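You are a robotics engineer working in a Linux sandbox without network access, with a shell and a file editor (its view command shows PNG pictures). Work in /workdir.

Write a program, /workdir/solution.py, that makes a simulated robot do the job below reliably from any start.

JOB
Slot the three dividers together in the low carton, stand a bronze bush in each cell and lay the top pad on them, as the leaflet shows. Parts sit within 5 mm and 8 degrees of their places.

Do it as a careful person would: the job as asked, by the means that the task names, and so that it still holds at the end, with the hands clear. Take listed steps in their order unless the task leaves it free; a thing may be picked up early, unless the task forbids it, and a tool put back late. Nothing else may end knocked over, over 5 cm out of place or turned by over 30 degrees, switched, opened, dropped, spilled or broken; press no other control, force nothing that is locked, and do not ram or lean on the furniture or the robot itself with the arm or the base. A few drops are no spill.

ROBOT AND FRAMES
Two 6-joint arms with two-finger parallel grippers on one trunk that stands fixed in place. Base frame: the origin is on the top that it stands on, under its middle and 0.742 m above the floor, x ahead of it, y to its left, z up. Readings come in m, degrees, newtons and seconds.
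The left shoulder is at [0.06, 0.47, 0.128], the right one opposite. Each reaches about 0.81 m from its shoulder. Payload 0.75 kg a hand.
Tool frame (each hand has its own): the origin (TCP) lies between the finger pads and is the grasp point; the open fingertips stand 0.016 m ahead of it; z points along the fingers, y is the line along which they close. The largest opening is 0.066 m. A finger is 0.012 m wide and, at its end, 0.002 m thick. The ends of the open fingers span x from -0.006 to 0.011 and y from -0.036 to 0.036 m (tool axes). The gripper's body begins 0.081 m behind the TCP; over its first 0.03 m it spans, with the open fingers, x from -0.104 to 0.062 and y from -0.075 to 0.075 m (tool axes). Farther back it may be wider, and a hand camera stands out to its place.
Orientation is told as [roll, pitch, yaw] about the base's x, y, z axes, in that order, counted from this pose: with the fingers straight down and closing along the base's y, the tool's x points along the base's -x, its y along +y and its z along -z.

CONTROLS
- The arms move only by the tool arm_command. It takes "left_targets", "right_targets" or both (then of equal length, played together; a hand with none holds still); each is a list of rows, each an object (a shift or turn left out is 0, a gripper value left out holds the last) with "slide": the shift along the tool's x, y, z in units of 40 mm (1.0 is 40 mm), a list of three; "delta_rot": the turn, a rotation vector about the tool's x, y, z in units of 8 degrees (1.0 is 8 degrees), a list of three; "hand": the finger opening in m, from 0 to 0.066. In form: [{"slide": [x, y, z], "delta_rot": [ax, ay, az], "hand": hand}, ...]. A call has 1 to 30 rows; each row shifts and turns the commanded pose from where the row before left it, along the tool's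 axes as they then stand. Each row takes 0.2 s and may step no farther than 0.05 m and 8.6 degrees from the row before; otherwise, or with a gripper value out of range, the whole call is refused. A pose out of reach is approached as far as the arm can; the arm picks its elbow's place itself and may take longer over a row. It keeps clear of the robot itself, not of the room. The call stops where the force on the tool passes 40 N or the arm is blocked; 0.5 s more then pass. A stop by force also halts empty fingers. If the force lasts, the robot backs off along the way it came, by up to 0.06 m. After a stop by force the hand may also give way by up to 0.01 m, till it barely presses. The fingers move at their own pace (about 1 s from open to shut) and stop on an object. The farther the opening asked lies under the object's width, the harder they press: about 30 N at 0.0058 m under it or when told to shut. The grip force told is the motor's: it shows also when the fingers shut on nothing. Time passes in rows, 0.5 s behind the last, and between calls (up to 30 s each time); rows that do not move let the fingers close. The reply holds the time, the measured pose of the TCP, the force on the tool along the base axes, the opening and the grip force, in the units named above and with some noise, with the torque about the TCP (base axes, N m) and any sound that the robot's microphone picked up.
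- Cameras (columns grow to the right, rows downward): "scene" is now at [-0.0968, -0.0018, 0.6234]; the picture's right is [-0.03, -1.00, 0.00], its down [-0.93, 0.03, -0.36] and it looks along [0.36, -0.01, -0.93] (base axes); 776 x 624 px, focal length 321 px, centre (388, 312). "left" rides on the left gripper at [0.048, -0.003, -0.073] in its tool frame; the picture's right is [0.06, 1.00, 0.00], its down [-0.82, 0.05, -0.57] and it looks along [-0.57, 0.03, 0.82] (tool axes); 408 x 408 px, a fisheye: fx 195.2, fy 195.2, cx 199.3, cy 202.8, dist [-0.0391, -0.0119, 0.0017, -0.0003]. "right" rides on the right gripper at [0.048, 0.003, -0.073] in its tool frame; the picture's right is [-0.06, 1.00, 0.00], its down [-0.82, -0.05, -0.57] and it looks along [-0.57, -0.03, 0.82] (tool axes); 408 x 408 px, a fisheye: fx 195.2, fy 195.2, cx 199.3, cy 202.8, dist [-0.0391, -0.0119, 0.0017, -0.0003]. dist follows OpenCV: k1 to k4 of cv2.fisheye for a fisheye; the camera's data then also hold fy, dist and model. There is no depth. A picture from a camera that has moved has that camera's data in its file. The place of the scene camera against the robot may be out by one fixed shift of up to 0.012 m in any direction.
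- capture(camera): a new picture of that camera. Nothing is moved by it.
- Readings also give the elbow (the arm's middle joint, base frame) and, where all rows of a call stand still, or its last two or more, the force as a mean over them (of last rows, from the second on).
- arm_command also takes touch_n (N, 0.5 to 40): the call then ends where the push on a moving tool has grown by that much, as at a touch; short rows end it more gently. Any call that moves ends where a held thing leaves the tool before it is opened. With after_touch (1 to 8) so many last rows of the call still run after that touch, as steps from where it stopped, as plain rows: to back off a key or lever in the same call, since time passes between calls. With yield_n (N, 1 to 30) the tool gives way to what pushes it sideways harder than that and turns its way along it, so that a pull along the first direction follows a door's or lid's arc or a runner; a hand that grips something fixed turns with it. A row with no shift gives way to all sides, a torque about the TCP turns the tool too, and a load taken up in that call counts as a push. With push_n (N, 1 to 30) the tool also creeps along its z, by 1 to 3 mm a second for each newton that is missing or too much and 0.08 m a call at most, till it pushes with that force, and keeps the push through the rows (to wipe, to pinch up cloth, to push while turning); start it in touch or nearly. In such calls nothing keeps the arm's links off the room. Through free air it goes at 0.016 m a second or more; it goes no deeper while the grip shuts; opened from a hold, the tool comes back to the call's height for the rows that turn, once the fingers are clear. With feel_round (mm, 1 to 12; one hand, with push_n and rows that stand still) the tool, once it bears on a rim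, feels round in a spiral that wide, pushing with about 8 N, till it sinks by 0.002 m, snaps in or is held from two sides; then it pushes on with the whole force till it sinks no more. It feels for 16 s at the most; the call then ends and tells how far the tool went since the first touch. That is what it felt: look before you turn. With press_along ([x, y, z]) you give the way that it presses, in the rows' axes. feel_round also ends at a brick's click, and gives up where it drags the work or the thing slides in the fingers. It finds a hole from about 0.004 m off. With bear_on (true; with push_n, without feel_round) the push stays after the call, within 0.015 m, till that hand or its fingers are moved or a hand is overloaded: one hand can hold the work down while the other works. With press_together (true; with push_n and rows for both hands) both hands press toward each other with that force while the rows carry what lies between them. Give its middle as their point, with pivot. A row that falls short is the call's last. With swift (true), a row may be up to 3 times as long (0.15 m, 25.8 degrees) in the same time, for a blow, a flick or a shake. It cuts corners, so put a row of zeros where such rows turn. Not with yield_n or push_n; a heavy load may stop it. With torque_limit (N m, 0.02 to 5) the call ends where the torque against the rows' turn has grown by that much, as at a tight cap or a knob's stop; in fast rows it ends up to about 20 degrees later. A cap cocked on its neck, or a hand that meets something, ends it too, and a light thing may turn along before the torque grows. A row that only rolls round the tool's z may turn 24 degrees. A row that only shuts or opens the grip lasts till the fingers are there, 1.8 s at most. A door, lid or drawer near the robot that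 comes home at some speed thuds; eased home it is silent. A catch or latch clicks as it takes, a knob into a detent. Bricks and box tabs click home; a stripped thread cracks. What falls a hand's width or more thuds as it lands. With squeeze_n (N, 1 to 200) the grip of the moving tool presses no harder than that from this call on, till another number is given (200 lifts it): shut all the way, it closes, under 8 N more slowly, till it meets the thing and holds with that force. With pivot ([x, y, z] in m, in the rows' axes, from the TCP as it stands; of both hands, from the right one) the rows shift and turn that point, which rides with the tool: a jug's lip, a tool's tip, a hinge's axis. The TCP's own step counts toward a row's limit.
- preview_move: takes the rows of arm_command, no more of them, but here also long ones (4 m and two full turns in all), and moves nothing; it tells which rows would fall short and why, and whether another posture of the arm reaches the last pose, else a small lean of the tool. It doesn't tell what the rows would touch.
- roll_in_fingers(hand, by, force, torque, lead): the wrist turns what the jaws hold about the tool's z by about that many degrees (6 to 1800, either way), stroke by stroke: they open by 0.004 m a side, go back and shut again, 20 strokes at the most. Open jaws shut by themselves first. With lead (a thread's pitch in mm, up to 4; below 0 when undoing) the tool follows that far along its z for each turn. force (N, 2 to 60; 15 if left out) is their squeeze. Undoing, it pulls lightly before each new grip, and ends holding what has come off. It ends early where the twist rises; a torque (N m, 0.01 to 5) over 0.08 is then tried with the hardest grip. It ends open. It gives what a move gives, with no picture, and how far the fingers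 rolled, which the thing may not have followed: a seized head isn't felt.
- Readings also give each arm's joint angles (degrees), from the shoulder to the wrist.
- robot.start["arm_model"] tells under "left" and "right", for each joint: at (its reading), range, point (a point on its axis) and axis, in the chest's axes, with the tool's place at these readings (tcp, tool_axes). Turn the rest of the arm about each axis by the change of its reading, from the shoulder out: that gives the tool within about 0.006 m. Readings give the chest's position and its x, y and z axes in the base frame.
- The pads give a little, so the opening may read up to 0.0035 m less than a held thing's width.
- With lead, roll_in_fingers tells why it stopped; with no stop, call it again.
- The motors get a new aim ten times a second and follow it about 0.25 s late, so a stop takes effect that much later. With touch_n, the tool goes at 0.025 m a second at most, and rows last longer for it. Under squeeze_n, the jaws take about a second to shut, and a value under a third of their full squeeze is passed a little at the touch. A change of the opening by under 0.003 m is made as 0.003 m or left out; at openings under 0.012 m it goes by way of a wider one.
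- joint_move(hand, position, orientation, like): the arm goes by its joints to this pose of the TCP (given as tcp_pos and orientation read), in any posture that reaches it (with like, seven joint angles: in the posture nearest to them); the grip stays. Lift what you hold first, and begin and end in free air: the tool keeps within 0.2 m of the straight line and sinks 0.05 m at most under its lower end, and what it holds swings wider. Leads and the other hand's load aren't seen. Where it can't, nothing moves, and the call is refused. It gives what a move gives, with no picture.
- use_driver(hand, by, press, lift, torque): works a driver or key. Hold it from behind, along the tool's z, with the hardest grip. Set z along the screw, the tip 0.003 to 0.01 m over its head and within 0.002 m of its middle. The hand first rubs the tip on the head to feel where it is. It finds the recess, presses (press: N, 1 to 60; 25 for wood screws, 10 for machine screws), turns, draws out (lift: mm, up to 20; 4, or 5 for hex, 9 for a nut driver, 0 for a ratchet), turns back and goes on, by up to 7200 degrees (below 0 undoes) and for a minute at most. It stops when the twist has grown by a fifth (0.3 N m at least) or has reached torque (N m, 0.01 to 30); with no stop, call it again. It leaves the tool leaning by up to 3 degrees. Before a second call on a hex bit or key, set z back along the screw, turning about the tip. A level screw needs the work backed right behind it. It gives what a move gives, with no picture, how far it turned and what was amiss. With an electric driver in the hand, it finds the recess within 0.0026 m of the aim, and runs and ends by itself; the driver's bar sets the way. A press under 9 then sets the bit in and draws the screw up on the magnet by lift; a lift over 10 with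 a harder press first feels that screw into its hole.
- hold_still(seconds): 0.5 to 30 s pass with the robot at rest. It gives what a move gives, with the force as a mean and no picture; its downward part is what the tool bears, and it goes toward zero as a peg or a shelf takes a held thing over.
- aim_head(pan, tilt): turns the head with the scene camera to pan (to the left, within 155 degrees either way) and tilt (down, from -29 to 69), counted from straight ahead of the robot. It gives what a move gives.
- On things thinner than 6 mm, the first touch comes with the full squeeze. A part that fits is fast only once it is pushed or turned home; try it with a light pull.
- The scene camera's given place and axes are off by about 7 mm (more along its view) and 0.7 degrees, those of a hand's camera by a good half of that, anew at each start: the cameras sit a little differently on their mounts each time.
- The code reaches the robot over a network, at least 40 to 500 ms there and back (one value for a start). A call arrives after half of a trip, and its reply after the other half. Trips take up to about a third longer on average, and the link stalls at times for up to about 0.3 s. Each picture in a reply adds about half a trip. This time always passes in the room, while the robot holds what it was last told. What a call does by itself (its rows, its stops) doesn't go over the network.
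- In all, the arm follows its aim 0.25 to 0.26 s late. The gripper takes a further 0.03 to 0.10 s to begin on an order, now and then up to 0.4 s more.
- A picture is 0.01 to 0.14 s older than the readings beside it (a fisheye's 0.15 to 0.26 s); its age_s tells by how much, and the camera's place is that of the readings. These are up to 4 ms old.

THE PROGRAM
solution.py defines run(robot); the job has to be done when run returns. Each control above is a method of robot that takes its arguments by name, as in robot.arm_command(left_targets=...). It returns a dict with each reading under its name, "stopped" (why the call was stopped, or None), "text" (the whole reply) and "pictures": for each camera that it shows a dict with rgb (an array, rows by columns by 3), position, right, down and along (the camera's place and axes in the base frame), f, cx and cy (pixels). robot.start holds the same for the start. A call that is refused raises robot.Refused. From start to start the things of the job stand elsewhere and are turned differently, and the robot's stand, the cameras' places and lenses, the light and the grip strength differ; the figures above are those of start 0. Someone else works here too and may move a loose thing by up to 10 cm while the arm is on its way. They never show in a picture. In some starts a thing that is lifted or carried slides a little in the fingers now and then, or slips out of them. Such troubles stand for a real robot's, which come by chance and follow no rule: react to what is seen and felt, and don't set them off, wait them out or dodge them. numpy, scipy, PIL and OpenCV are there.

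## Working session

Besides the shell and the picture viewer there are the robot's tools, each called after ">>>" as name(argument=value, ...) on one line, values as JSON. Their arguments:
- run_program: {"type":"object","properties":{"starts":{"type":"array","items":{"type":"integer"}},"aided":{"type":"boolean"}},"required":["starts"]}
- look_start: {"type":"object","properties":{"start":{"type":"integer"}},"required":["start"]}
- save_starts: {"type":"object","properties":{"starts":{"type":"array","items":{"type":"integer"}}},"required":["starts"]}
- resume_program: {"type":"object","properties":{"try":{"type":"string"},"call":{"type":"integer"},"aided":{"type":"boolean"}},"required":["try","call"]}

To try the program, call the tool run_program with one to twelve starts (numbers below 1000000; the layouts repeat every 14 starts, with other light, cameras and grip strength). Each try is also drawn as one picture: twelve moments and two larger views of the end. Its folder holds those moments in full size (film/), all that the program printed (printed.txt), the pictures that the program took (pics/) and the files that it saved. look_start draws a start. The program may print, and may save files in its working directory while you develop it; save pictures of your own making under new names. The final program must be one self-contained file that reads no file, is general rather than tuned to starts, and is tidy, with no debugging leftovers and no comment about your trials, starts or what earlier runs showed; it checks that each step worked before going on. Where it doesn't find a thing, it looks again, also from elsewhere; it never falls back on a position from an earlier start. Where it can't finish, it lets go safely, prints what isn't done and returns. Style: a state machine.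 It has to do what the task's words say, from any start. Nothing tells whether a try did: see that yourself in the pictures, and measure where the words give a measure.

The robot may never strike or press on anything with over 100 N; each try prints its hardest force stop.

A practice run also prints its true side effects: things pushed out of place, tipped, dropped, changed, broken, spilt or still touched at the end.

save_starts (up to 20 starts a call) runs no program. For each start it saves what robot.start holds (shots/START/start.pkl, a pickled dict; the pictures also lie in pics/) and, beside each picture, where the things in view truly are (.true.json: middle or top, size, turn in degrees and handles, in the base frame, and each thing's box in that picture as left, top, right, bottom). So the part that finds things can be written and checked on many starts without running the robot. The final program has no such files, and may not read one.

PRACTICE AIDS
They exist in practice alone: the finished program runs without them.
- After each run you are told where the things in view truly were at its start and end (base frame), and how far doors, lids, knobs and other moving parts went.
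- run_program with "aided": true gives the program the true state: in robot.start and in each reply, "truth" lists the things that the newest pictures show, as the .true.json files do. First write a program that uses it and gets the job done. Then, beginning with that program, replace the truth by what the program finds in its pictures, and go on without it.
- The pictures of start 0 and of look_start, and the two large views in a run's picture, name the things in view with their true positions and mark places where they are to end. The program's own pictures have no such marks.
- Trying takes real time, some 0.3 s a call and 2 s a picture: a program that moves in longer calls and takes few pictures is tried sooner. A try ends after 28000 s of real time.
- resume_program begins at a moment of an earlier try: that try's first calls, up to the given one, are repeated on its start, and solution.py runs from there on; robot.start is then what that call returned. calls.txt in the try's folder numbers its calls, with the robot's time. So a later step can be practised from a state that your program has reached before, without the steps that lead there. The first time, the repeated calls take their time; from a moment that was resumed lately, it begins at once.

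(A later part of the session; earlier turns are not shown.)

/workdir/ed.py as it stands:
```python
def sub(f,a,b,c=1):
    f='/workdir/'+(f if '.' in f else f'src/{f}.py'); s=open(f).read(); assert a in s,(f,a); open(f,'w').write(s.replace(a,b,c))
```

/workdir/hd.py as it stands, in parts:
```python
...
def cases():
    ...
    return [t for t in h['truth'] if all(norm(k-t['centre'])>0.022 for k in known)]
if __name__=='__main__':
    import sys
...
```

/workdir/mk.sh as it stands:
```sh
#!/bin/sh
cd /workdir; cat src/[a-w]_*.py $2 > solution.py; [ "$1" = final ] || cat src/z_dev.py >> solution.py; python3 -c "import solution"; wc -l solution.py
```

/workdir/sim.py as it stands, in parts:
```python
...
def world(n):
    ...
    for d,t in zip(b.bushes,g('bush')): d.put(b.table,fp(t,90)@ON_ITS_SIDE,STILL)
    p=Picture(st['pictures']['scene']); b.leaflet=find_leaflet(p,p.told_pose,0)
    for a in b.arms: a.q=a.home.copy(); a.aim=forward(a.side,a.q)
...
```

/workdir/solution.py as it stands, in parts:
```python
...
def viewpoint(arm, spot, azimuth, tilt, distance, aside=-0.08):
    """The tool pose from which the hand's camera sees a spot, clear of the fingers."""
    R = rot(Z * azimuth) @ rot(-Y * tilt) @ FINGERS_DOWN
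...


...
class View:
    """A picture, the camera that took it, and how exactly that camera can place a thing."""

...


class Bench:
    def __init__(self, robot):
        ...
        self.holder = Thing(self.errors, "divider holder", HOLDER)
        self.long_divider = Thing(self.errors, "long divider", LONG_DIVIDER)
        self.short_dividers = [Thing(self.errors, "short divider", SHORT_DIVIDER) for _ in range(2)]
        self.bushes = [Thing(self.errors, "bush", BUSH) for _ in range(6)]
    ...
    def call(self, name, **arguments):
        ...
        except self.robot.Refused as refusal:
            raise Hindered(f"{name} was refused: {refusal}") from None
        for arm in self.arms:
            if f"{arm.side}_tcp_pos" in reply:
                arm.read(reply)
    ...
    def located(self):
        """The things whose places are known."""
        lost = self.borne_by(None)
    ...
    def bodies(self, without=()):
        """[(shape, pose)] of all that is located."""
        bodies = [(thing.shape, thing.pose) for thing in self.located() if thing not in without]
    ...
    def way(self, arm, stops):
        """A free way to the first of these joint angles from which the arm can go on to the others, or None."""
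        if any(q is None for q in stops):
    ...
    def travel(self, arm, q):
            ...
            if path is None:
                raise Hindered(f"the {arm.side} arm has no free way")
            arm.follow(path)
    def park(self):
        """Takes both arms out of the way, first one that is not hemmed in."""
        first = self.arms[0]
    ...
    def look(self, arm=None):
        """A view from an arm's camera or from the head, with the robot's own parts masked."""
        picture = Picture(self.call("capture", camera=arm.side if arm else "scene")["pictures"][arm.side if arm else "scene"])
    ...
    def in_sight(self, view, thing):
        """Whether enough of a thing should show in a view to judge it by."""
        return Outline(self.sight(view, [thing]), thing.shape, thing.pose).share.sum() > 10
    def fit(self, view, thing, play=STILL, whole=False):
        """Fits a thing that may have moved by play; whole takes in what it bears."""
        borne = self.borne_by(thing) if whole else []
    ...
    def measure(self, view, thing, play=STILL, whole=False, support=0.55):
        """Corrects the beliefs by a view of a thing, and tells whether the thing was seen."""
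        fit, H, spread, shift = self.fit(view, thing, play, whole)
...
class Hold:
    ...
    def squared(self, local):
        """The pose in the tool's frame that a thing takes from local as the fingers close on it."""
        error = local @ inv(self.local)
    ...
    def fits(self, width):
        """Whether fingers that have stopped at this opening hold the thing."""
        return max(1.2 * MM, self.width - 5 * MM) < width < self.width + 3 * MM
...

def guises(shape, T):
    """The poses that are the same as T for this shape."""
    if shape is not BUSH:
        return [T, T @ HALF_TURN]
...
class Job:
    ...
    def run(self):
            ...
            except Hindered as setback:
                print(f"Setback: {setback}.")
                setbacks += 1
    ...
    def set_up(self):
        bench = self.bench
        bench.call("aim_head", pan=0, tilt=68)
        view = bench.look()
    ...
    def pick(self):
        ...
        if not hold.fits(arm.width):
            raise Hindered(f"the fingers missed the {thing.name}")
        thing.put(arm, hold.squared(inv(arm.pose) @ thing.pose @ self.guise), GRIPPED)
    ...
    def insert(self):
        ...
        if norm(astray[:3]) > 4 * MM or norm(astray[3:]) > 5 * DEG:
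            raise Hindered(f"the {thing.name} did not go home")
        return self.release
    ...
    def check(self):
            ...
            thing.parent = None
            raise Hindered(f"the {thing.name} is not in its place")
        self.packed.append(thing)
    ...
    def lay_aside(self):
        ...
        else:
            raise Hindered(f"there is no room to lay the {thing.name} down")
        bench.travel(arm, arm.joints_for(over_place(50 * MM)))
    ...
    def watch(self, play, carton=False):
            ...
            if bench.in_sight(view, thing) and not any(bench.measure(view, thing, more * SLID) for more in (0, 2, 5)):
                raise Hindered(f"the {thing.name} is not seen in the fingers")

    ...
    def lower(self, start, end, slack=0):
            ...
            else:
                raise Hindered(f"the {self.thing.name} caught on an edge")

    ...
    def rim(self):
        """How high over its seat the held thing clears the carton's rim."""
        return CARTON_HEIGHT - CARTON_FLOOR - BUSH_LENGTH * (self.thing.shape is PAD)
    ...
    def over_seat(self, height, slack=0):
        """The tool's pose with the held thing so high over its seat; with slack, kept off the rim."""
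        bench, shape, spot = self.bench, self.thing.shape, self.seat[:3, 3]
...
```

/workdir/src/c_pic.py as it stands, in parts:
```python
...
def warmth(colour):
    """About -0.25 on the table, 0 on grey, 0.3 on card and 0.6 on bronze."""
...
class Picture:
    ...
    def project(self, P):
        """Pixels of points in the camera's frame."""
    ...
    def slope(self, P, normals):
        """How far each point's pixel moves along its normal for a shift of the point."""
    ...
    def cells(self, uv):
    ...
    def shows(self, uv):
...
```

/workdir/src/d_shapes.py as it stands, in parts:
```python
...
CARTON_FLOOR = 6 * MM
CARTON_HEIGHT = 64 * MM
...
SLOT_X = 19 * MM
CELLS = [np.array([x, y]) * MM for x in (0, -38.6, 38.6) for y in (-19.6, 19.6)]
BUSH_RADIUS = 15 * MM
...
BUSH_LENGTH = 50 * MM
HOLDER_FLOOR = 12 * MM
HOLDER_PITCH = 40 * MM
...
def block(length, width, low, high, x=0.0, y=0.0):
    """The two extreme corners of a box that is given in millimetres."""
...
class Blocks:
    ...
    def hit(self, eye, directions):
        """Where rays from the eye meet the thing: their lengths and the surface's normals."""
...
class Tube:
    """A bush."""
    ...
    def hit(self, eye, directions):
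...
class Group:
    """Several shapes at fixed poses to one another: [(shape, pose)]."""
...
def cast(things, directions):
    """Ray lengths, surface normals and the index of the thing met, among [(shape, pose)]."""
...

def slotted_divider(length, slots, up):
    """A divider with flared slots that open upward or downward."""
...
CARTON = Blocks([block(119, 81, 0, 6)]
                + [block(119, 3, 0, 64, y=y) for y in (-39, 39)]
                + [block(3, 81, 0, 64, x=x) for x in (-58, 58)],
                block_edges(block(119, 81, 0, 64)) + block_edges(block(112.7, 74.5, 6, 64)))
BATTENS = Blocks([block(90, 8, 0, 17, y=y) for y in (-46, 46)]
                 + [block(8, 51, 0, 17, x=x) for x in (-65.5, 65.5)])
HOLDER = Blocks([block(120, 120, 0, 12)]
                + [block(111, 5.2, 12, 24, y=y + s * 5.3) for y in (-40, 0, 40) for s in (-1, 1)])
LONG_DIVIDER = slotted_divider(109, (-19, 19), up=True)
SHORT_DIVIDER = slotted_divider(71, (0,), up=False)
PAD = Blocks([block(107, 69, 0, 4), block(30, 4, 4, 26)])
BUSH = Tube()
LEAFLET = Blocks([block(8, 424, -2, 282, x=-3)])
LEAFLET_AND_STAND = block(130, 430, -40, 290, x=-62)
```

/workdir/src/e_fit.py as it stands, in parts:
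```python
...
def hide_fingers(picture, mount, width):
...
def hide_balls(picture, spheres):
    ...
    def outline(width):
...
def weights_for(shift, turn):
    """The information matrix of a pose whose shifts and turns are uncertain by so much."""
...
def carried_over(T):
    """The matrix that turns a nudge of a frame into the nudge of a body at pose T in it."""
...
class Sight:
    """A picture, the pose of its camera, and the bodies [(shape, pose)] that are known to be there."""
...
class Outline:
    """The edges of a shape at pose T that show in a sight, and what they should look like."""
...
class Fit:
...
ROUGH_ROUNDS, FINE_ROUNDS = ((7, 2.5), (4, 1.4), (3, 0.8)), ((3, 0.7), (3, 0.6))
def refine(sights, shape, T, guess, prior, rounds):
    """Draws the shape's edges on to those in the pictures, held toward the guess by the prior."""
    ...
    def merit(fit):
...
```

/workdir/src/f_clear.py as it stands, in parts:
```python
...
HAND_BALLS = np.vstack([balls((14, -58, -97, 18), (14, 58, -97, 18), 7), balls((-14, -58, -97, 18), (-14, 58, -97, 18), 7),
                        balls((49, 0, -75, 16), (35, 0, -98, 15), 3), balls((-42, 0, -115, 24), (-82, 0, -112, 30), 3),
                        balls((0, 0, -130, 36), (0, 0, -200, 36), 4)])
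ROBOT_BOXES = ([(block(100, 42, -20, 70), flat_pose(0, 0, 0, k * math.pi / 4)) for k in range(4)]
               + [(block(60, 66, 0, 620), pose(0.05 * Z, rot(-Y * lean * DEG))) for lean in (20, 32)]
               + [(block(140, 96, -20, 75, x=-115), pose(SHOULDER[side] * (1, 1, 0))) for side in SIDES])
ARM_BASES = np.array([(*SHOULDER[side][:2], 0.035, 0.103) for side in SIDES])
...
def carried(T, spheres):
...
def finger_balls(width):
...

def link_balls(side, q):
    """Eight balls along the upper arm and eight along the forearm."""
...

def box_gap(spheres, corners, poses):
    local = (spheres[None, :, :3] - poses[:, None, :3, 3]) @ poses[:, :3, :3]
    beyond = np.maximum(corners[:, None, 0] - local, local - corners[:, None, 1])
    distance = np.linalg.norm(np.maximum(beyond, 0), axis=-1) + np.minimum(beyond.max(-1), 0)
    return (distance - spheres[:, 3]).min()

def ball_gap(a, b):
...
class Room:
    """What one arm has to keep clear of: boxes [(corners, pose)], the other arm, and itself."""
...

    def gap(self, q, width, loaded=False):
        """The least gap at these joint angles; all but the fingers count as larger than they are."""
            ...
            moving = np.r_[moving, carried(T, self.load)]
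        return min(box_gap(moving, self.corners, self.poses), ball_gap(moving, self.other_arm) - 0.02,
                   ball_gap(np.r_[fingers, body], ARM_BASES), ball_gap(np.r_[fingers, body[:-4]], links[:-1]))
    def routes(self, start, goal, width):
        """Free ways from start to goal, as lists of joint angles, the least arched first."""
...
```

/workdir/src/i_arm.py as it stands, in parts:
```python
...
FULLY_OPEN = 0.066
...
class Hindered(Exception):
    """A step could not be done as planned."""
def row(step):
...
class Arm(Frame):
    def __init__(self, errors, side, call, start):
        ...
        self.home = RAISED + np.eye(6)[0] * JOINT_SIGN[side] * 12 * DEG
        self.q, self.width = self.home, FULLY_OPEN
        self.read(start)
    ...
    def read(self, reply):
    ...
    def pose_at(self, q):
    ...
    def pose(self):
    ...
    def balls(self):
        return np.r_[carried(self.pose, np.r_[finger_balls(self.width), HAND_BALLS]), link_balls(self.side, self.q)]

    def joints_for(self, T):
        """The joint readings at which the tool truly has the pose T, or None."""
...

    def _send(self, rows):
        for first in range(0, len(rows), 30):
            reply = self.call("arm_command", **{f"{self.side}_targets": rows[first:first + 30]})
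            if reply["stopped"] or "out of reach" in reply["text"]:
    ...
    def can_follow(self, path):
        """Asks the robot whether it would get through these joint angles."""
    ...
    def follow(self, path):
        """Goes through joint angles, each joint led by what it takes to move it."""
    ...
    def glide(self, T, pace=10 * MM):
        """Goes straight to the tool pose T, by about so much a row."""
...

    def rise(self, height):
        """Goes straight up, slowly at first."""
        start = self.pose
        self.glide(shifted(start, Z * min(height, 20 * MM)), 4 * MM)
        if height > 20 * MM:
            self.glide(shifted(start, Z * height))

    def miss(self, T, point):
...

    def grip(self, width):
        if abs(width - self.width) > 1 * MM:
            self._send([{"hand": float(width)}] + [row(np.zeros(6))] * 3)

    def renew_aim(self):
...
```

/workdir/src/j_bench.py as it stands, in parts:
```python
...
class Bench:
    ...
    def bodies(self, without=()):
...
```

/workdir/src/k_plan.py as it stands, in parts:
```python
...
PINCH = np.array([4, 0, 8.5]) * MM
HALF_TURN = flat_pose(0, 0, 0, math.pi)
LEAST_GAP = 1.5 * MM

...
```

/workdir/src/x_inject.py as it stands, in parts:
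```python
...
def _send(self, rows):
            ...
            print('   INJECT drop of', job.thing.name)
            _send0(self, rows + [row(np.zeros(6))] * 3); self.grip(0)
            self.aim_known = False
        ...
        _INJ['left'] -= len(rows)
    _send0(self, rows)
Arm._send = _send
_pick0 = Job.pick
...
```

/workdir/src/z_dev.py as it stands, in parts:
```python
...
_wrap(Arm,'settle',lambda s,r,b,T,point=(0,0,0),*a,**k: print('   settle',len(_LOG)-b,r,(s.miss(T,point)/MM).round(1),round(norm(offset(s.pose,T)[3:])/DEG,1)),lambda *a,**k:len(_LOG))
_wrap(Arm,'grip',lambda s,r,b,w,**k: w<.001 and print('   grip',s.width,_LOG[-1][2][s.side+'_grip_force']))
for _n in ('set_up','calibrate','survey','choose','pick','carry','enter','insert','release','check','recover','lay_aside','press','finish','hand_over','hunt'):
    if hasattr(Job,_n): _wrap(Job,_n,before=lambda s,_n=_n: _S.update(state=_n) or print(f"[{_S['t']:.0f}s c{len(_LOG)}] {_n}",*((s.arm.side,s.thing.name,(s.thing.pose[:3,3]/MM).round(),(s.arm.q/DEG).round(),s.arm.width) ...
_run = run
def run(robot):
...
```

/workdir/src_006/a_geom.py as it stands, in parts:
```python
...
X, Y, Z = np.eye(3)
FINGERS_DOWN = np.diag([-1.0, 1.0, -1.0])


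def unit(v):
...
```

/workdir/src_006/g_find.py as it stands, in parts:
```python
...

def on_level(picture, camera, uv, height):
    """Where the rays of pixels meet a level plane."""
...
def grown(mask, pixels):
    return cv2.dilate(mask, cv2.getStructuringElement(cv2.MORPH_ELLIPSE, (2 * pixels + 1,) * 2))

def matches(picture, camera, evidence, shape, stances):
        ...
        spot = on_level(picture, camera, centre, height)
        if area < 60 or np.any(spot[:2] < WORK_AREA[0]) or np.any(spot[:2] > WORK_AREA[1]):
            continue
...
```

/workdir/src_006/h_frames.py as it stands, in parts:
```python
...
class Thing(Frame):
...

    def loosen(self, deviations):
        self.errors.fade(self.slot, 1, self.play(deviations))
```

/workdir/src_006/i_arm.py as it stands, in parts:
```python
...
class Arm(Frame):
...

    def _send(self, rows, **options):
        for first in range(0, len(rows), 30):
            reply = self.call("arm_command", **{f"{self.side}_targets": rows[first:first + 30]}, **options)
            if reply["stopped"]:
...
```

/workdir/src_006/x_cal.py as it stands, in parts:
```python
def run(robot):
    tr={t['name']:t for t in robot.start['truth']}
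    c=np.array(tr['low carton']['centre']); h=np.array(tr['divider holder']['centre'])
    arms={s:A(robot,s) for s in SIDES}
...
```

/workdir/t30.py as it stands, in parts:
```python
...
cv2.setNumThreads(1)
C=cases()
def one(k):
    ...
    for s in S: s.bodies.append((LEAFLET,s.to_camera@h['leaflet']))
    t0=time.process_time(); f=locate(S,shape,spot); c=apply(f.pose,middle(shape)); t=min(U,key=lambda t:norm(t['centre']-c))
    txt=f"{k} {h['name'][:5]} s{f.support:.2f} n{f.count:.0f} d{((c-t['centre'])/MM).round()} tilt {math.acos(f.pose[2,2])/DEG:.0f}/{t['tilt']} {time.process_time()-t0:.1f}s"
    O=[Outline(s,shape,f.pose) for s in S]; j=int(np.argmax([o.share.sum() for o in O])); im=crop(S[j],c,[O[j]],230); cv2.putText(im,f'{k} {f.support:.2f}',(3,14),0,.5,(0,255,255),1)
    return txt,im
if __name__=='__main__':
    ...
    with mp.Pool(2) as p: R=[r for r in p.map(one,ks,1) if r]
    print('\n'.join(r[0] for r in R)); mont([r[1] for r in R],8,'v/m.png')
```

```bash
cd /workdir && cat > src/g_locate.py <<'E'


# --------------------------------------------------------------------------
# Finding a thing that may lie any way up, from several sights
# --------------------------------------------------------------------------

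VOXEL = 2 * MM
VOXELS = np.array([110, 110, 64])
DIRECTIONS = np.array([rot(Z * 2.4 * k) @ (math.sqrt(1 - z * z), 0, z) for k, z in enumerate(np.linspace(0, 1, 64))])
NEAREST_DIRECTION = np.abs((np.moveaxis(np.indices((17, 17, 17)), 0, -1) - 8) @ DIRECTIONS.T).argmax(-1)


def strange_edges(sight):
    """For each pixel, the distance to the nearest edge that no known body accounts for, and its normal."""
    picture = sight.picture
    shade = cv2.GaussianBlur(np.log(picture.rgb + 40), (0, 0), 0.8)
    dx, dy = (cv2.Sobel(shade, cv2.CV_32F, *order) * 125 for order in ((1, 0), (0, 1)))
    edges = cv2.Canny(dx.astype(np.int16), dy.astype(np.int16), 18, 32, L2gradient=True) > 0
    edges &= grown(warmth(picture.rgb) > 0.08, 2) > 0
    channel = np.hypot(dx, dy).argmax(-1)[..., None]
    normals = unit(np.dstack([np.take_along_axis(d, channel, -1) for d in (dx, dy)]))
    spread = np.array(list(itertools.product(np.arange(-2, 2.1, 0.7), np.arange(-3.5, 3.6, 0.7))))
    for shape, T in sight.bodies:
        known = Outline(sight, shape, inv(sight.to_camera) @ T)
        for uv, normal in zip(known.uv, known.normals):
            near = picture.cells(uv + spread @ [normal, (normal[1], -normal[0])])
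            edges[near] &= np.abs(normals[near] @ normal) < 0.9
    distance, (rows, columns) = ndimage.distance_transform_edt(~edges, return_indices=True)
    return distance, normals[rows, columns]


def axes_along(directions, chance):
    """Rotation matrices with these directions as their x axes, rolled at random."""
    across = unit(np.cross(directions, chance.normal(size=directions.shape)))
    return np.stack([directions, across, np.cross(directions, across)], -1)


class Clues:
    """For each voxel round a spot and each direction, how much the sights speak for a strange edge there."""

    def __init__(self, sights, spot):
        self.sights, self.corner = sights, spot - VOXEL * VOXELS * (0.5, 0.5, 0) - VOXEL * Z
        voxels = np.argwhere(np.pad(np.ones(VOXELS - 2, bool), 1))
        for sight in sights:
            picture = sight.picture
            covered = grown((warmth(picture.rgb) > -0.08) | (picture.usable == 0), 4)
            uv = picture.project(apply(sight.to_camera, self.corner + VOXEL * voxels))
            voxels = voxels[covered[picture.cells(uv)] > 0]
        voxels = np.r_[voxels, [VOXELS // 2]]
        self.points = self.corner + VOXEL * voxels
        votes, voters = np.zeros((len(voxels), len(DIRECTIONS)), np.float32), np.zeros((len(voxels), 1), np.float32)
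        for sight in sights:
            voters[self._vote(sight, votes)] += 1
        self.merit = np.r_[votes ** 2 / (voters + 2), np.full((1, len(DIRECTIONS)), -1.5, np.float32)]
        self.index = np.full(VOXELS, -1)
        self.index[tuple(voxels.T)] = np.arange(len(voxels))

    def _vote(self, sight, votes):
        """Adds the votes of a sight, and tells which voxels it shows."""
        picture, P = sight.picture, apply(sight.to_camera, self.points)
        uv = picture.project(P)
        pixels, which = np.unique(np.rint(uv / 2) @ (2, 2j), return_inverse=True)
        depth = cast(sight.bodies, picture.rays(np.c_[pixels.real, pixels.imag]))[0][which]
        shown = picture.shows(uv) & (np.linalg.norm(P, axis=1) < depth + VOXEL)
        distance, normals = (image[picture.cells(uv)] for image in strange_edges(sight))
        near = shown & (distance < 4)
        rays, directions = picture.rays(uv[near]), sight.to_camera[:3, :3] @ DIRECTIONS.T
        askew = unit(picture.rays(uv[near] + normals[near]) - rays) @ directions
        votes[near] += (np.exp(-0.5 * ((distance[near, None] / 1.6) ** 2 + (askew / 0.2) ** 2))
                        * (1 - (rays @ directions) ** 8))
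        return shown

    def rate(self, points, tangents, places, turns):
        """How well an outline fits at each of many places, turned by as many matrices."""
        voxels = np.rint((points @ turns.swapaxes(1, 2) + (places - self.corner)[:, None]) / VOXEL).astype(int)
        directions = NEAREST_DIRECTION[tuple(np.rint(8 * tangents @ turns.swapaxes(1, 2) + 8).astype(int).T)]
        return self.merit[self.index[tuple(np.clip(voxels, 0, VOXELS - 1).T)], directions].mean(0)

    def guesses(self, shape, count, axes):
        """Distinct poses, turned about these axes, that fit best: edges are laid on clues at random and shaken."""
        chance, draws = np.random.default_rng(0), 60000
        points, tangents = (each[::len(each) // 70] for each in shape.outline(Z))
        points = points - middle(shape)
        odds = self.merit[:-1].max(1).astype(float) ** 3 + 1e-9
        clues, edges = chance.choice(len(odds), draws, p=odds / odds.sum()), chance.integers(len(points), size=draws)
        along = DIRECTIONS[self.merit[clues].argmax(1)] * chance.choice((-1, 1), (draws, 1))
        turns = axes_along(along, chance) @ axes_along(tangents[edges], chance).swapaxes(1, 2)
        turns = Rotation.from_rotvec(Rotation.from_matrix(turns).as_rotvec() * axes).as_matrix()
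        places = self.points[clues] - (turns @ points[edges, :, None])[..., 0]
        merits = self.rate(points, tangents, places, turns)
        for kept, reach in ((1500, 1.0), (400, 0.8), (400, 0.5), (150, 0.4), (150, 0.25)):
            best = np.argsort(-merits)[:kept]
            places, turns, merits = places[best], turns[best], merits[best]
            for _ in range(30):
                moved = places + chance.normal(0, 3 * MM * reach, (kept, 3))
                spun = Rotation.from_rotvec(chance.normal(0, 7 * DEG * reach, (kept, 3)) * axes).as_matrix() @ turns
                rated = self.rate(points, tangents, moved, spun)
                better = rated > merits
                places[better], turns[better], merits[better] = moved[better], spun[better], rated[better]
        chosen = []
        for k in np.argsort(-merits):
            T = pose(places[k], turns[k]) @ pose(-middle(shape))
            if len(chosen) < count and not any(alike(shape, T, U, 6 * MM, 12 * DEG) for U in chosen):
                chosen.append(T)
        return chosen

    def locate(self, shape, former):
        """The best fit of a shape, which may still have its former pose, and how much the clues speak for it."""
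        prior = weights_for(10 * MM, 20 * DEG)

        def best_of(poses):
            fits = [refine(self.sights, shape, T, T, prior, ROUGH_ROUNDS[1:]) for T in poses]
            return max(fits, key=lambda fit: (fit.support - 0.4 + 0.02 * fit.pose[2, 2]) * fit.count).pose

        T = best_of([former] + self.guesses(shape, 4, X + Y + Z) + self.guesses(shape, 3, Z))
        T = best_of([T, T @ pose(middle(shape), rot(X * math.pi)) @ pose(-middle(shape))])
        fit = refine(self.sights, shape, T, T, prior, FINE_ROUNDS)
        return fit, self.rate(*shape.outline(Z), fit.pose[None, :3, 3], fit.pose[None, :3, :3])[0]
E
python3 - <<'E'
from ed import sub
sub('g_find',"cv2.dilate(mask, cv2","cv2.dilate(mask.astype(np.uint8), cv2")
sub('d_shapes',"def slotted_divider",'''def middle(shape):
    corners = np.vstack(shape.hulls)
    return (corners.min(0) + corners.max(0)) / 2


def alike(shape, T, U, shift, turn):
    """Whether two poses of a shape differ by less than a shift and a turn, its symmetry aside."""
    D = inv(T) @ U
    if shape is BUSH:
        angle = math.acos(min(1.0, abs(D[2, 2])))
    else:
        angle = min(norm(rotvec(D)), norm(rotvec(D @ HALF_TURN)))
    return angle < turn and norm(apply(D, middle(shape)) - middle(shape)) < shift


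def slotted_divider''')
sub('k_plan',"HALF_TURN = flat_pose(0, 0, 0, math.pi)\n","")
sub('a_geom',"FINGERS_DOWN = np.diag([-1.0, 1.0, -1.0])\n","FINGERS_DOWN = np.diag([-1.0, 1.0, -1.0])\nHALF_TURN = np.diag([-1.0, -1.0, 1.0, 1.0])\n")
sub('t30.py',"f=locate(S,shape,spot);","f,cl=Clues(S,spot).locate(shape,h['last']);")
sub('t30.py',"n{f.count:.0f} d","n{f.count:.0f} c{cl:.2f} d")
sub('t30.py',"    return txt,im","""    if i==0 and NEG:
        for s in S: s.bodies.append((shape,s.to_camera@f.pose))
        K=Clues(S,spot)
        for sh in (LONG_DIVIDER,SHORT_DIVIDER,BUSH,PAD):
            g,cl=K.locate(sh,h['last']); txt+=f" | s{g.support:.2f} n{g.count:.0f} c{cl:.2f}"
    return txt,im,(k,f.pose)""")
sub('t30.py',"C=cases()","C=cases(); NEG=1")
sub('t30.py',"    print('\\n'.join","    if len(sys.argv)==1: pickle.dump(dict(r[2] for r in R),open('poses.pkl','wb'))\n    print('\\n'.join")
E
export OMP_NUM_THREADS=1 OPENBLAS_NUM_THREADS=1; time python3 t30.py | sed 's/ d\[.*\] tilt//'
```

```text
0 short s0.76 n207 c0.21 1/0 4.8s | s0.44 n118 c0.09 | s0.45 n153 c0.15 | s0.42 n111 c-0.05 | s0.44 n208 c0.12
1 short s0.76 n327 c1.30 0/0 6.1s | s0.37 n301 c-0.14 | s0.34 n321 c0.16 | s0.74 n207 c0.59 | s0.31 n488 c-0.34
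2 short s0.90 n255 c0.94 0/0 6.8s | s0.48 n275 c0.18 | s0.45 n95 c0.18 | s0.36 n380 c0.05 | s0.34 n396 c0.04
3 long  s0.67 n396 c0.73 22/22 7.1s | s0.46 n194 c0.20 | s0.55 n81 c0.36 | s0.49 n116 c-0.15 | s0.53 n227 c0.17
4 long  s0.82 n379 c0.95 1/1 7.6s | s0.34 n339 c0.09 | s0.38 n287 c0.29 | s0.43 n117 c-0.12 | s0.35 n523 c0.16
5 long  s0.68 n546 c0.93 60/60 6.8s | s0.27 n231 c0.15 | s0.65 n16 c0.25 | s0.37 n150 c0.46 | s0.43 n222 c0.26
7 short s0.70 n117 c-0.05 94/90 4.2s
8 short s0.75 n205 c0.13 4/1 6.2s | s0.36 n434 c0.16 | s0.34 n215 c0.11 | s0.38 n128 c0.13 | s0.45 n201 c0.03
9 short s0.65 n157 c0.54 39/38 6.5s
10 long  s0.77 n426 c0.99 0/0 6.8s | s0.39 n393 c0.20 | s0.34 n271 c0.19 | s0.46 n170 c0.31 | s0.36 n412 c0.19
11 short s0.62 n237 c0.11 3/1 5.1s | s0.44 n161 c0.09 | s0.63 n171 c0.03 | s0.35 n138 c0.02 | s0.36 n465 c-0.03
12 short s0.76 n235 c0.18 1/0 5.6s
13 bush s0.71 n332 c1.24 89/90 4.5s | s0.34 n156 c-0.05 | s0.58 n131 c0.05 | s0.66 n240 c0.52 | s0.31 n201 c-0.11
14 bush s0.83 n246 c0.72 1/180 6.3s
15 bush s0.83 n124 c0.24 1/180 4.7s
16 bush s0.85 n235 c0.67 1/180 5.8s
17 bush s0.80 n273 c0.62 1/180 6.6s
18 short s0.83 n214 c0.61 1/2 6.8s | s0.50 n251 c0.12 | s0.35 n50 c-0.03 | s0.47 n98 c0.09 | s0.44 n534 c0.01
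19 short s0.87 n223 c0.57 0/0 6.6s
20 long  s0.85 n372 c1.01 0/0 7.0s | s0.44 n209 c0.14 | s0.39 n53 c-0.20 | s0.42 n133 c0.18 | s0.39 n303 c0.18
21 short s0.74 n365 c1.65 90/90 6.6s
22 short s0.74 n350 c0.78 89/90 4.3s
23 long  s0.79 n497 c1.19 1/1 7.8s | s0.44 n365 c0.18 | s0.42 n166 c-0.13 | s0.45 n132 c0.11 | s0.35 n366 c0.11
24 short s0.54 n396 c1.00 90/90 7.8s
25 short s0.68 n540 c2.03 90/90 7.0s
26 long  s0.75 n625 c1.62 0/0 6.2s | s0.58 n45 c0.00 | s0.48 n160 c0.02 | s0.41 n212 c0.04 | s0.44 n124 c-0.19
27 short s0.69 n491 c0.77 89/90 5.0s
28 short s0.70 n263 c0.75 91/90 6.9s
29 short s0.66 n494 c2.28 89/90 5.0s | s0.38 n254 c-0.65 | s0.45 n153 c-0.36 | s0.66 n264 c0.00 | s0.16 n218 c-0.87
30 short s0.83 n199 c0.72 0/0 6.4s
31 short s0.77 n401 c1.13 90/90 6.7s | s0.33 n274 c-0.09 | s0.40 n233 c0.14 | s0.72 n165 c0.40 | s0.35 n369 c-0.06
32 short s0.65 n422 c1.98 81/82 6.3s
33 long  s0.79 n550 c0.99 10/10 6.2s | s0.79 n524 c0.03 | s0.74 n255 c0.05 | s0.37 n261 c0.12 | s0.26 n403 c-0.22
34 short s0.77 n211 c0.27 1/1 4.9s
35 short s0.75 n292 c1.04 1/0 6.3s
36 long  s0.84 n369 c0.94 1/1 7.5s | s0.35 n420 c0.16 | s0.47 n111 c0.16 | s0.40 n122 c-0.12 | s0.38 n373 c0.13
37 short s0.80 n206 c0.30 1/1 4.4s
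38 short s0.85 n237 c0.97 1/1 7.4s
39 short s0.82 n310 c1.19 0/0 5.2s | s0.24 n167 c-0.09 | s0.73 n244 c0.02 | s0.80 n186 c0.21 | s0.24 n355 c-0.19
40 short s0.77 n272 c1.18 0/0 5.5s
41 long  s0.74 n532 c1.30 1/0 6.4s | s0.35 n369 c-0.13 | s0.45 n186 c0.30 | s0.40 n169 c0.40 | s0.34 n451 c-0.20
42 short s0.73 n328 c0.98 1/1 4.9s
43 short s0.74 n350 c1.95 90/90 5.9s
44 long  s0.73 n389 c0.57 0/0 5.4s | s0.53 n321 c0.05 | s0.43 n155 c0.01 | s0.38 n114 c0.21 | s0.45 n221 c0.09
45 short s0.60 n291 c0.69 33/22 7.4s
46 short s0.65 n284 c0.65 22/22 7.9s
47 long  s0.59 n486 c0.78 122/122 5.3s | s0.53 n210 c0.29 | s0.56 n182 c-0.05 | s0.40 n114 c0.20 | s0.43 n395 c0.26
48 short s0.71 n329 c1.88 90/90 5.1s
49 short s0.75 n314 c1.09 89/90 5.6s
50 bush s0.74 n172 c0.79 91/90 3.0s | s0.22 n115 c-1.01 | s0.24 n127 c-0.42 | s0.69 n127 c0.25 | s0.16 n203 c-1.00
51 bush s0.67 n294 c0.77 1/0 2.4s
52 bush s0.62 n193 c0.52 1/0 2.4s
53 bush s0.71 n417 c0.68 1/0 5.8s
54 bush s0.73 n442 c1.33 1/0 4.1s
55 bush s0.64 n281 c0.55 1/0 2.8s
56 top p s0.74 n464 c0.82 2/0 3.5s
real	5m39.454s
user	10m18.043s
sys	0m45.110s
```

```bash
cd /workdir && cp -r src src_012 && python3 - <<'E'
from ed import sub
s=open('src/g_locate.py').read()
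s=s[:s.index("    def locate(self")]+'''    def is_known(self, shape, T):
        """Whether a shape at the pose T would all but coincide with a part that is known."""
        sight = self.sights[0]
        points = np.pad(apply(sight.to_camera @ T, shape.outline(Z)[0]), ((0, 0), (0, 1)))
        return any(np.mean(box_gaps(points, body.boxes, U[None]) < 2 * MM) > 0.6
                   for body, U in sight.bodies if body in PACKING_ORDER)

    def locate(self, shape, former):
        """The best fit of a shape, which may still have its former pose, and the fit's merit."""
        prior = weights_for(10 * MM, 20 * DEG)

        def merit(fit):
            return 0 if self.is_known(shape, fit.pose) else (fit.support - 0.42 + 0.02 * fit.pose[2, 2]) * fit.count

        def best_of(poses, rounds):
            return max((refine(self.sights, shape, T, T, prior, rounds) for T in poses), key=merit)

        T = best_of([former] + self.guesses(shape, 6, X + Y + Z) + self.guesses(shape, 3, Z), ROUGH_ROUNDS[1:]).pose
        upended = T @ pose(middle(shape), rot(X * math.pi)) @ pose(-middle(shape))
        fit = best_of([T, upended], ROUGH_ROUNDS[1:] + FINE_ROUNDS)
        return fit, merit(fit)
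'''
open('src/g_locate.py','w').write(s)
sub('f_clear',"""def box_gap(spheres, corners, poses):
""",'''def box_gaps(spheres, corners, poses):
    """The gap between each ball and the nearest of the boxes."""
''')
sub('f_clear',"return (distance - spheres[:, 3]).min()","return (distance - spheres[:, 3]).min(0)")
sub('f_clear',"min(box_gap(moving, self.corners, self.poses), ball","min(self.space(moving), ball")
sub('f_clear',"    def gap(self, q","""    def space(self, spheres):
        return box_gaps(spheres, self.corners, self.poses).min()

    def gap(self, q""")
sub('d_shapes',"BUSH = Tube()\n","BUSH = Tube()\nPACKING_ORDER = (LONG_DIVIDER, SHORT_DIVIDER, BUSH, PAD)\n")
sub('h_frames',"    def loosen(","""    def lose(self):
        \"\"\"Keeps only where it was last.\"\"\"
        self.parent, self.local = None, self.pose

    def loosen(""")
sub('i_arm',"def _send(self, rows):","def _send(self, rows, **options):")
sub('i_arm',"rows[first:first + 30]})","rows[first:first + 30]}, **options)")
sub('i_arm',"""    def grip(self, width):
        if abs(width - self.width) > 1 * MM:
            self._send([{"hand": float(width)}] + [row(np.zeros(6))] * 3)
""",'''    def open(self, width):
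        self.opening = min(width, FULLY_OPEN)
        if abs(self.opening - self.width) > 1 * MM:
            self._send([{"hand": float(self.opening)}] + [row(np.zeros(6))] * 3)

    def shut(self, squeeze):
        self._send([{"hand": 0.0}] + [row(np.zeros(6))] * 3, squeeze_n=squeeze)

    def let_go(self):
        """Opens as far as before the fingers were shut."""
        self.open(self.opening)
''')
sub('i_arm',"self.q, self.width = self.home, FULLY_OPEN","self.q, self.width, self.opening = self.home, FULLY_OPEN, FULLY_OPEN")
sub('i_arm','''    def rise(self, height):
        """Goes straight up, slowly at first."""
        start = self.pose
        self.glide(shifted(start, Z * min(height, 20 * MM)), 4 * MM)
        if height > 20 * MM:
            self.glide(shifted(start, Z * height))
''','''    def withdraw(self, way):
        """Goes straight by the vector way, slowly at first."""
        start = self.pose
        self.glide(shifted(start, unit(way) * min(norm(way), 20 * MM)), 4 * MM)
        if norm(way) > 20 * MM:
            self.glide(shifted(start, way))
''')
E
cat > src/j_bench.py <<'E'


# --------------------------------------------------------------------------
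# The bench: the robot, the things, and looking at them
# --------------------------------------------------------------------------

# How far a thing may be off, or may have moved unseen.
STILL = np.zeros(6)
JOSTLED = doubt((0.5, 0.5, 0.05), (0.05, 0.05, 0.4))
IN_GROOVE = doubt((1.5, 0.4, 0.3), (1.0, 0.2, 0.4))
JUST_FOUND = doubt((5, 5, 0.15), (0.1, 0.1, 6))
FALLEN = doubt(1.2, 2)

# Views with a hand's camera: swivel and tilt in degrees, and distance.
GAUGING_VIEWS = ((0, 0, 0.18), (-50, 0, 0.15), (50, 0, 0.15), (70, 30, 0.16), (-70, 30, 0.16), (0, 25, 0.15))
HUNTING_VIEWS = ((0, 0, 0.2), (-65, 35, 0.22), (0, 38, 0.22), (65, 35, 0.22))
HEAD_AIMS = ((-70, 55), (0, 45), (70, 55), (0, 68))


def turned(stance, period, step):
    return [flat_pose(0, 0, 0, yaw * DEG) @ stance for yaw in range(0, period, step)]


UPRIGHT = np.eye(4)
ON_ITS_SIDE = pose(BUSH_RADIUS * Z, rot(-Y * math.pi / 2))
ON_END = pose(BUSH_LENGTH / 2 * Z)
STANCES = {CARTON: [turned(UPRIGHT, 180, 6)], HOLDER: [turned(UPRIGHT, 360, 6)], PAD: [turned(UPRIGHT, 180, 6)],
           BUSH: [turned(ON_ITS_SIDE, 180, 10), [ON_END]], LONG_DIVIDER: [], SHORT_DIVIDER: []}


def viewpoint(arm, spot, azimuth, tilt, distance, aside=-0.08):
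    """The tool pose from which the hand's camera sees a spot, clear of the fingers."""
    R = rot(Z * azimuth) @ rot(-Y * tilt) @ FINGERS_DOWN
    return pose(spot - R @ (arm.camera.local[:3, 3] + distance * unit((aside, 0, 1))), R)


def centre_of(thing):
    return apply(thing.pose, middle(thing.shape))


class View:
    """A picture, the camera that took it, and how exactly that camera can place a thing."""

    def __init__(self, picture, camera, noise):
        self.picture, self.camera, self.noise = picture, camera, noise


class Bench:
    def __init__(self, robot):
        self.robot, self.errors = robot, Filter()
        self.arms = [Arm(self.errors, side, self.call, robot.start) for side in SIDES]
        self.head = Frame(self.errors, STILL)
        self.scene_camera = Frame(self.errors, doubt((8, 8, 10), 0.7), self.head)
        self.table = Frame(self.errors, doubt((0, 0, 7), 0))
        self.carton = Thing(self.errors, "carton", CARTON)
        self.holder = Thing(self.errors, "divider holder", HOLDER)
        self.long_divider = Thing(self.errors, "long divider", LONG_DIVIDER)
        self.dividers = [self.long_divider] + [Thing(self.errors, "short divider", SHORT_DIVIDER) for _ in range(2)]
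        self.bushes = [Thing(self.errors, "bush", BUSH) for _ in CELLS]
        self.pad = Thing(self.errors, "top pad", PAD)
        self.parts = self.dividers + self.bushes + [self.pad]
        self.things = [self.carton, self.holder, self.pad] + self.dividers + self.bushes
        self.leaflet = None
        for groove, divider in enumerate(self.dividers, -1):
            divider.put(self.holder, pose((0, groove * HOLDER_PITCH, HOLDER_FLOOR)), IN_GROOVE)

    def call(self, name, **arguments):
        try:
            reply = getattr(self.robot, name)(**arguments)
        except self.robot.Refused as refusal:
            raise Hindered(f"{name} was refused: {refusal}") from None
        for arm in self.arms:
            if f"{arm.side}_tcp_pos" in reply:
                arm.read(reply)
        return reply

    def other(self, arm):
        return self.arms[self.arms[0] is arm]

    def borne_by(self, parent):
        return [thing for thing in self.things if thing.parent is parent]

    def lost(self):
        return self.borne_by(None)

    def located(self):
        """The things whose places are known."""
        lost = self.lost()
        return [thing for thing in self.things if thing not in lost and thing.parent not in lost]

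    def bodies(self, without=()):
        """[(shape, pose)] of all that is located."""
        bodies = [(thing.shape, thing.pose) for thing in self.located() if thing not in without]
        if self.carton.parent:
            bodies.append((BATTENS, self.carton.pose))
        return bodies

    def backdrop(self):
        return [] if self.leaflet is None else [(LEAFLET, self.leaflet)]

    # ---- Moving about

    def room(self, arm, without=()):
        held = self.borne_by(arm)
        boxes = [(box, T) for shape, T in self.bodies(held + list(without)) for box in shape.boxes]
        boxes += [(LEAFLET_AND_STAND, T) for _, T in self.backdrop()]
        boxes += ROBOT_BOXES + [(block(3000, 3000, -500, 0), self.table.pose)]
        load = [(*point, 1 * MM) for thing in held for point in apply(thing.local, thing.shape.outline(X)[0][::6])]
        return Room(arm, boxes, self.other(arm).balls(), np.reshape(load, (-1, 4)))

    def way(self, arm, stops):
        """A free way to the first of these joint angles from which the arm can go on to the others, or None."""
        if any(q is None for q in stops):
            return None
        for path in itertools.islice(self.room(arm).routes(arm.q, stops[0], arm.width), 0, 9, 4):
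            if arm.can_follow(path + stops[1:]):
                return path
        return None

    def try_travel(self, arm, poses):
        """Goes to the first of these poses if the arm could go on to the others, and tells whether it did."""
        path = self.way(arm, [arm.joints_for(T) for T in poses])
        if path:
            arm.follow(path)
        return bool(path)

    def send_home(self, arm):
        if np.abs(arm.home - arm.q).max() > 1.5 * DEG:
            path = self.way(arm, [arm.home])
            if not path:
                raise Hindered(f"the {arm.side} arm has no free way")
            arm.follow(path)

    def park(self):
        """Takes both arms out of the way, first one that is not hemmed in."""
        first = self.arms[0]
        free = any(self.room(first).routes(first.q, first.home, first.width))
        for arm in self.arms if free else self.arms[::-1]:
            self.send_home(arm)
            if not arm.aim_known:
                arm.renew_aim()
            if not self.borne_by(arm):
                arm.open(FULLY_OPEN)

    # ---- Looking

    def look(self, arm=None):
        """A view from an arm's camera or from the head, with the robot's own parts masked."""
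        name = arm.side if arm else "scene"
        picture = Picture(self.call("capture", camera=name)["pictures"][name])
        if arm:
            hide_fingers(picture, arm.camera.local, arm.width)
            view = View(picture, arm.camera, doubt(0.15, 0.12))
        else:
            self.head.local = picture.told_pose
            view = View(picture, self.scene_camera, doubt(1.2, 0.7))
        for each in self.arms:
            if each is not arm:
                hide_balls(picture, carried(inv(view.camera.pose), each.balls()))
        return view

    def look_round(self, spot, angles):
        """Yields views of a spot from both hands, one for each (swivel, tilt, distance) that a hand can take."""
        for arm in self.arms:
            outward = heading(spot - SHOULDER[arm.side])
            for swivel, tilt, distance in angles:
                for farther in (0, 0.03, 0.06):
                    T = viewpoint(arm, spot, outward + swivel * DEG, tilt * DEG, distance + farther)
                    q = arm.joints_for(T)
                    if q is not None and self.room(arm).gap(q, arm.width) > 15 * MM and self.try_travel(arm, [T]):
                        yield self.look(arm)
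                        break
            self.park()

    def sight(self, view, without=()):
        return Sight(view.picture, view.camera.pose, self.bodies(without))

    def in_sight(self, view, thing):
        """Whether enough of a thing should show in a view to judge it by."""
        return Outline(self.sight(view, [thing]), thing.shape, thing.pose).share.sum() > 10

    def fit(self, view, thing, play=STILL, whole=False):
        """Fits a thing that may have moved by play; whole takes in what it bears."""
        borne = self.borne_by(thing) if whole else []
        shape = Group([(thing.shape, np.eye(4))] + [(each.shape, each.local) for each in borne])
        H = thing.slope() - carried_over(inv(view.camera.pose) @ thing.pose) @ view.camera.slope()
        spread = H @ self.errors.P @ H.T + thing.play(play) + np.diag(view.noise ** 2)
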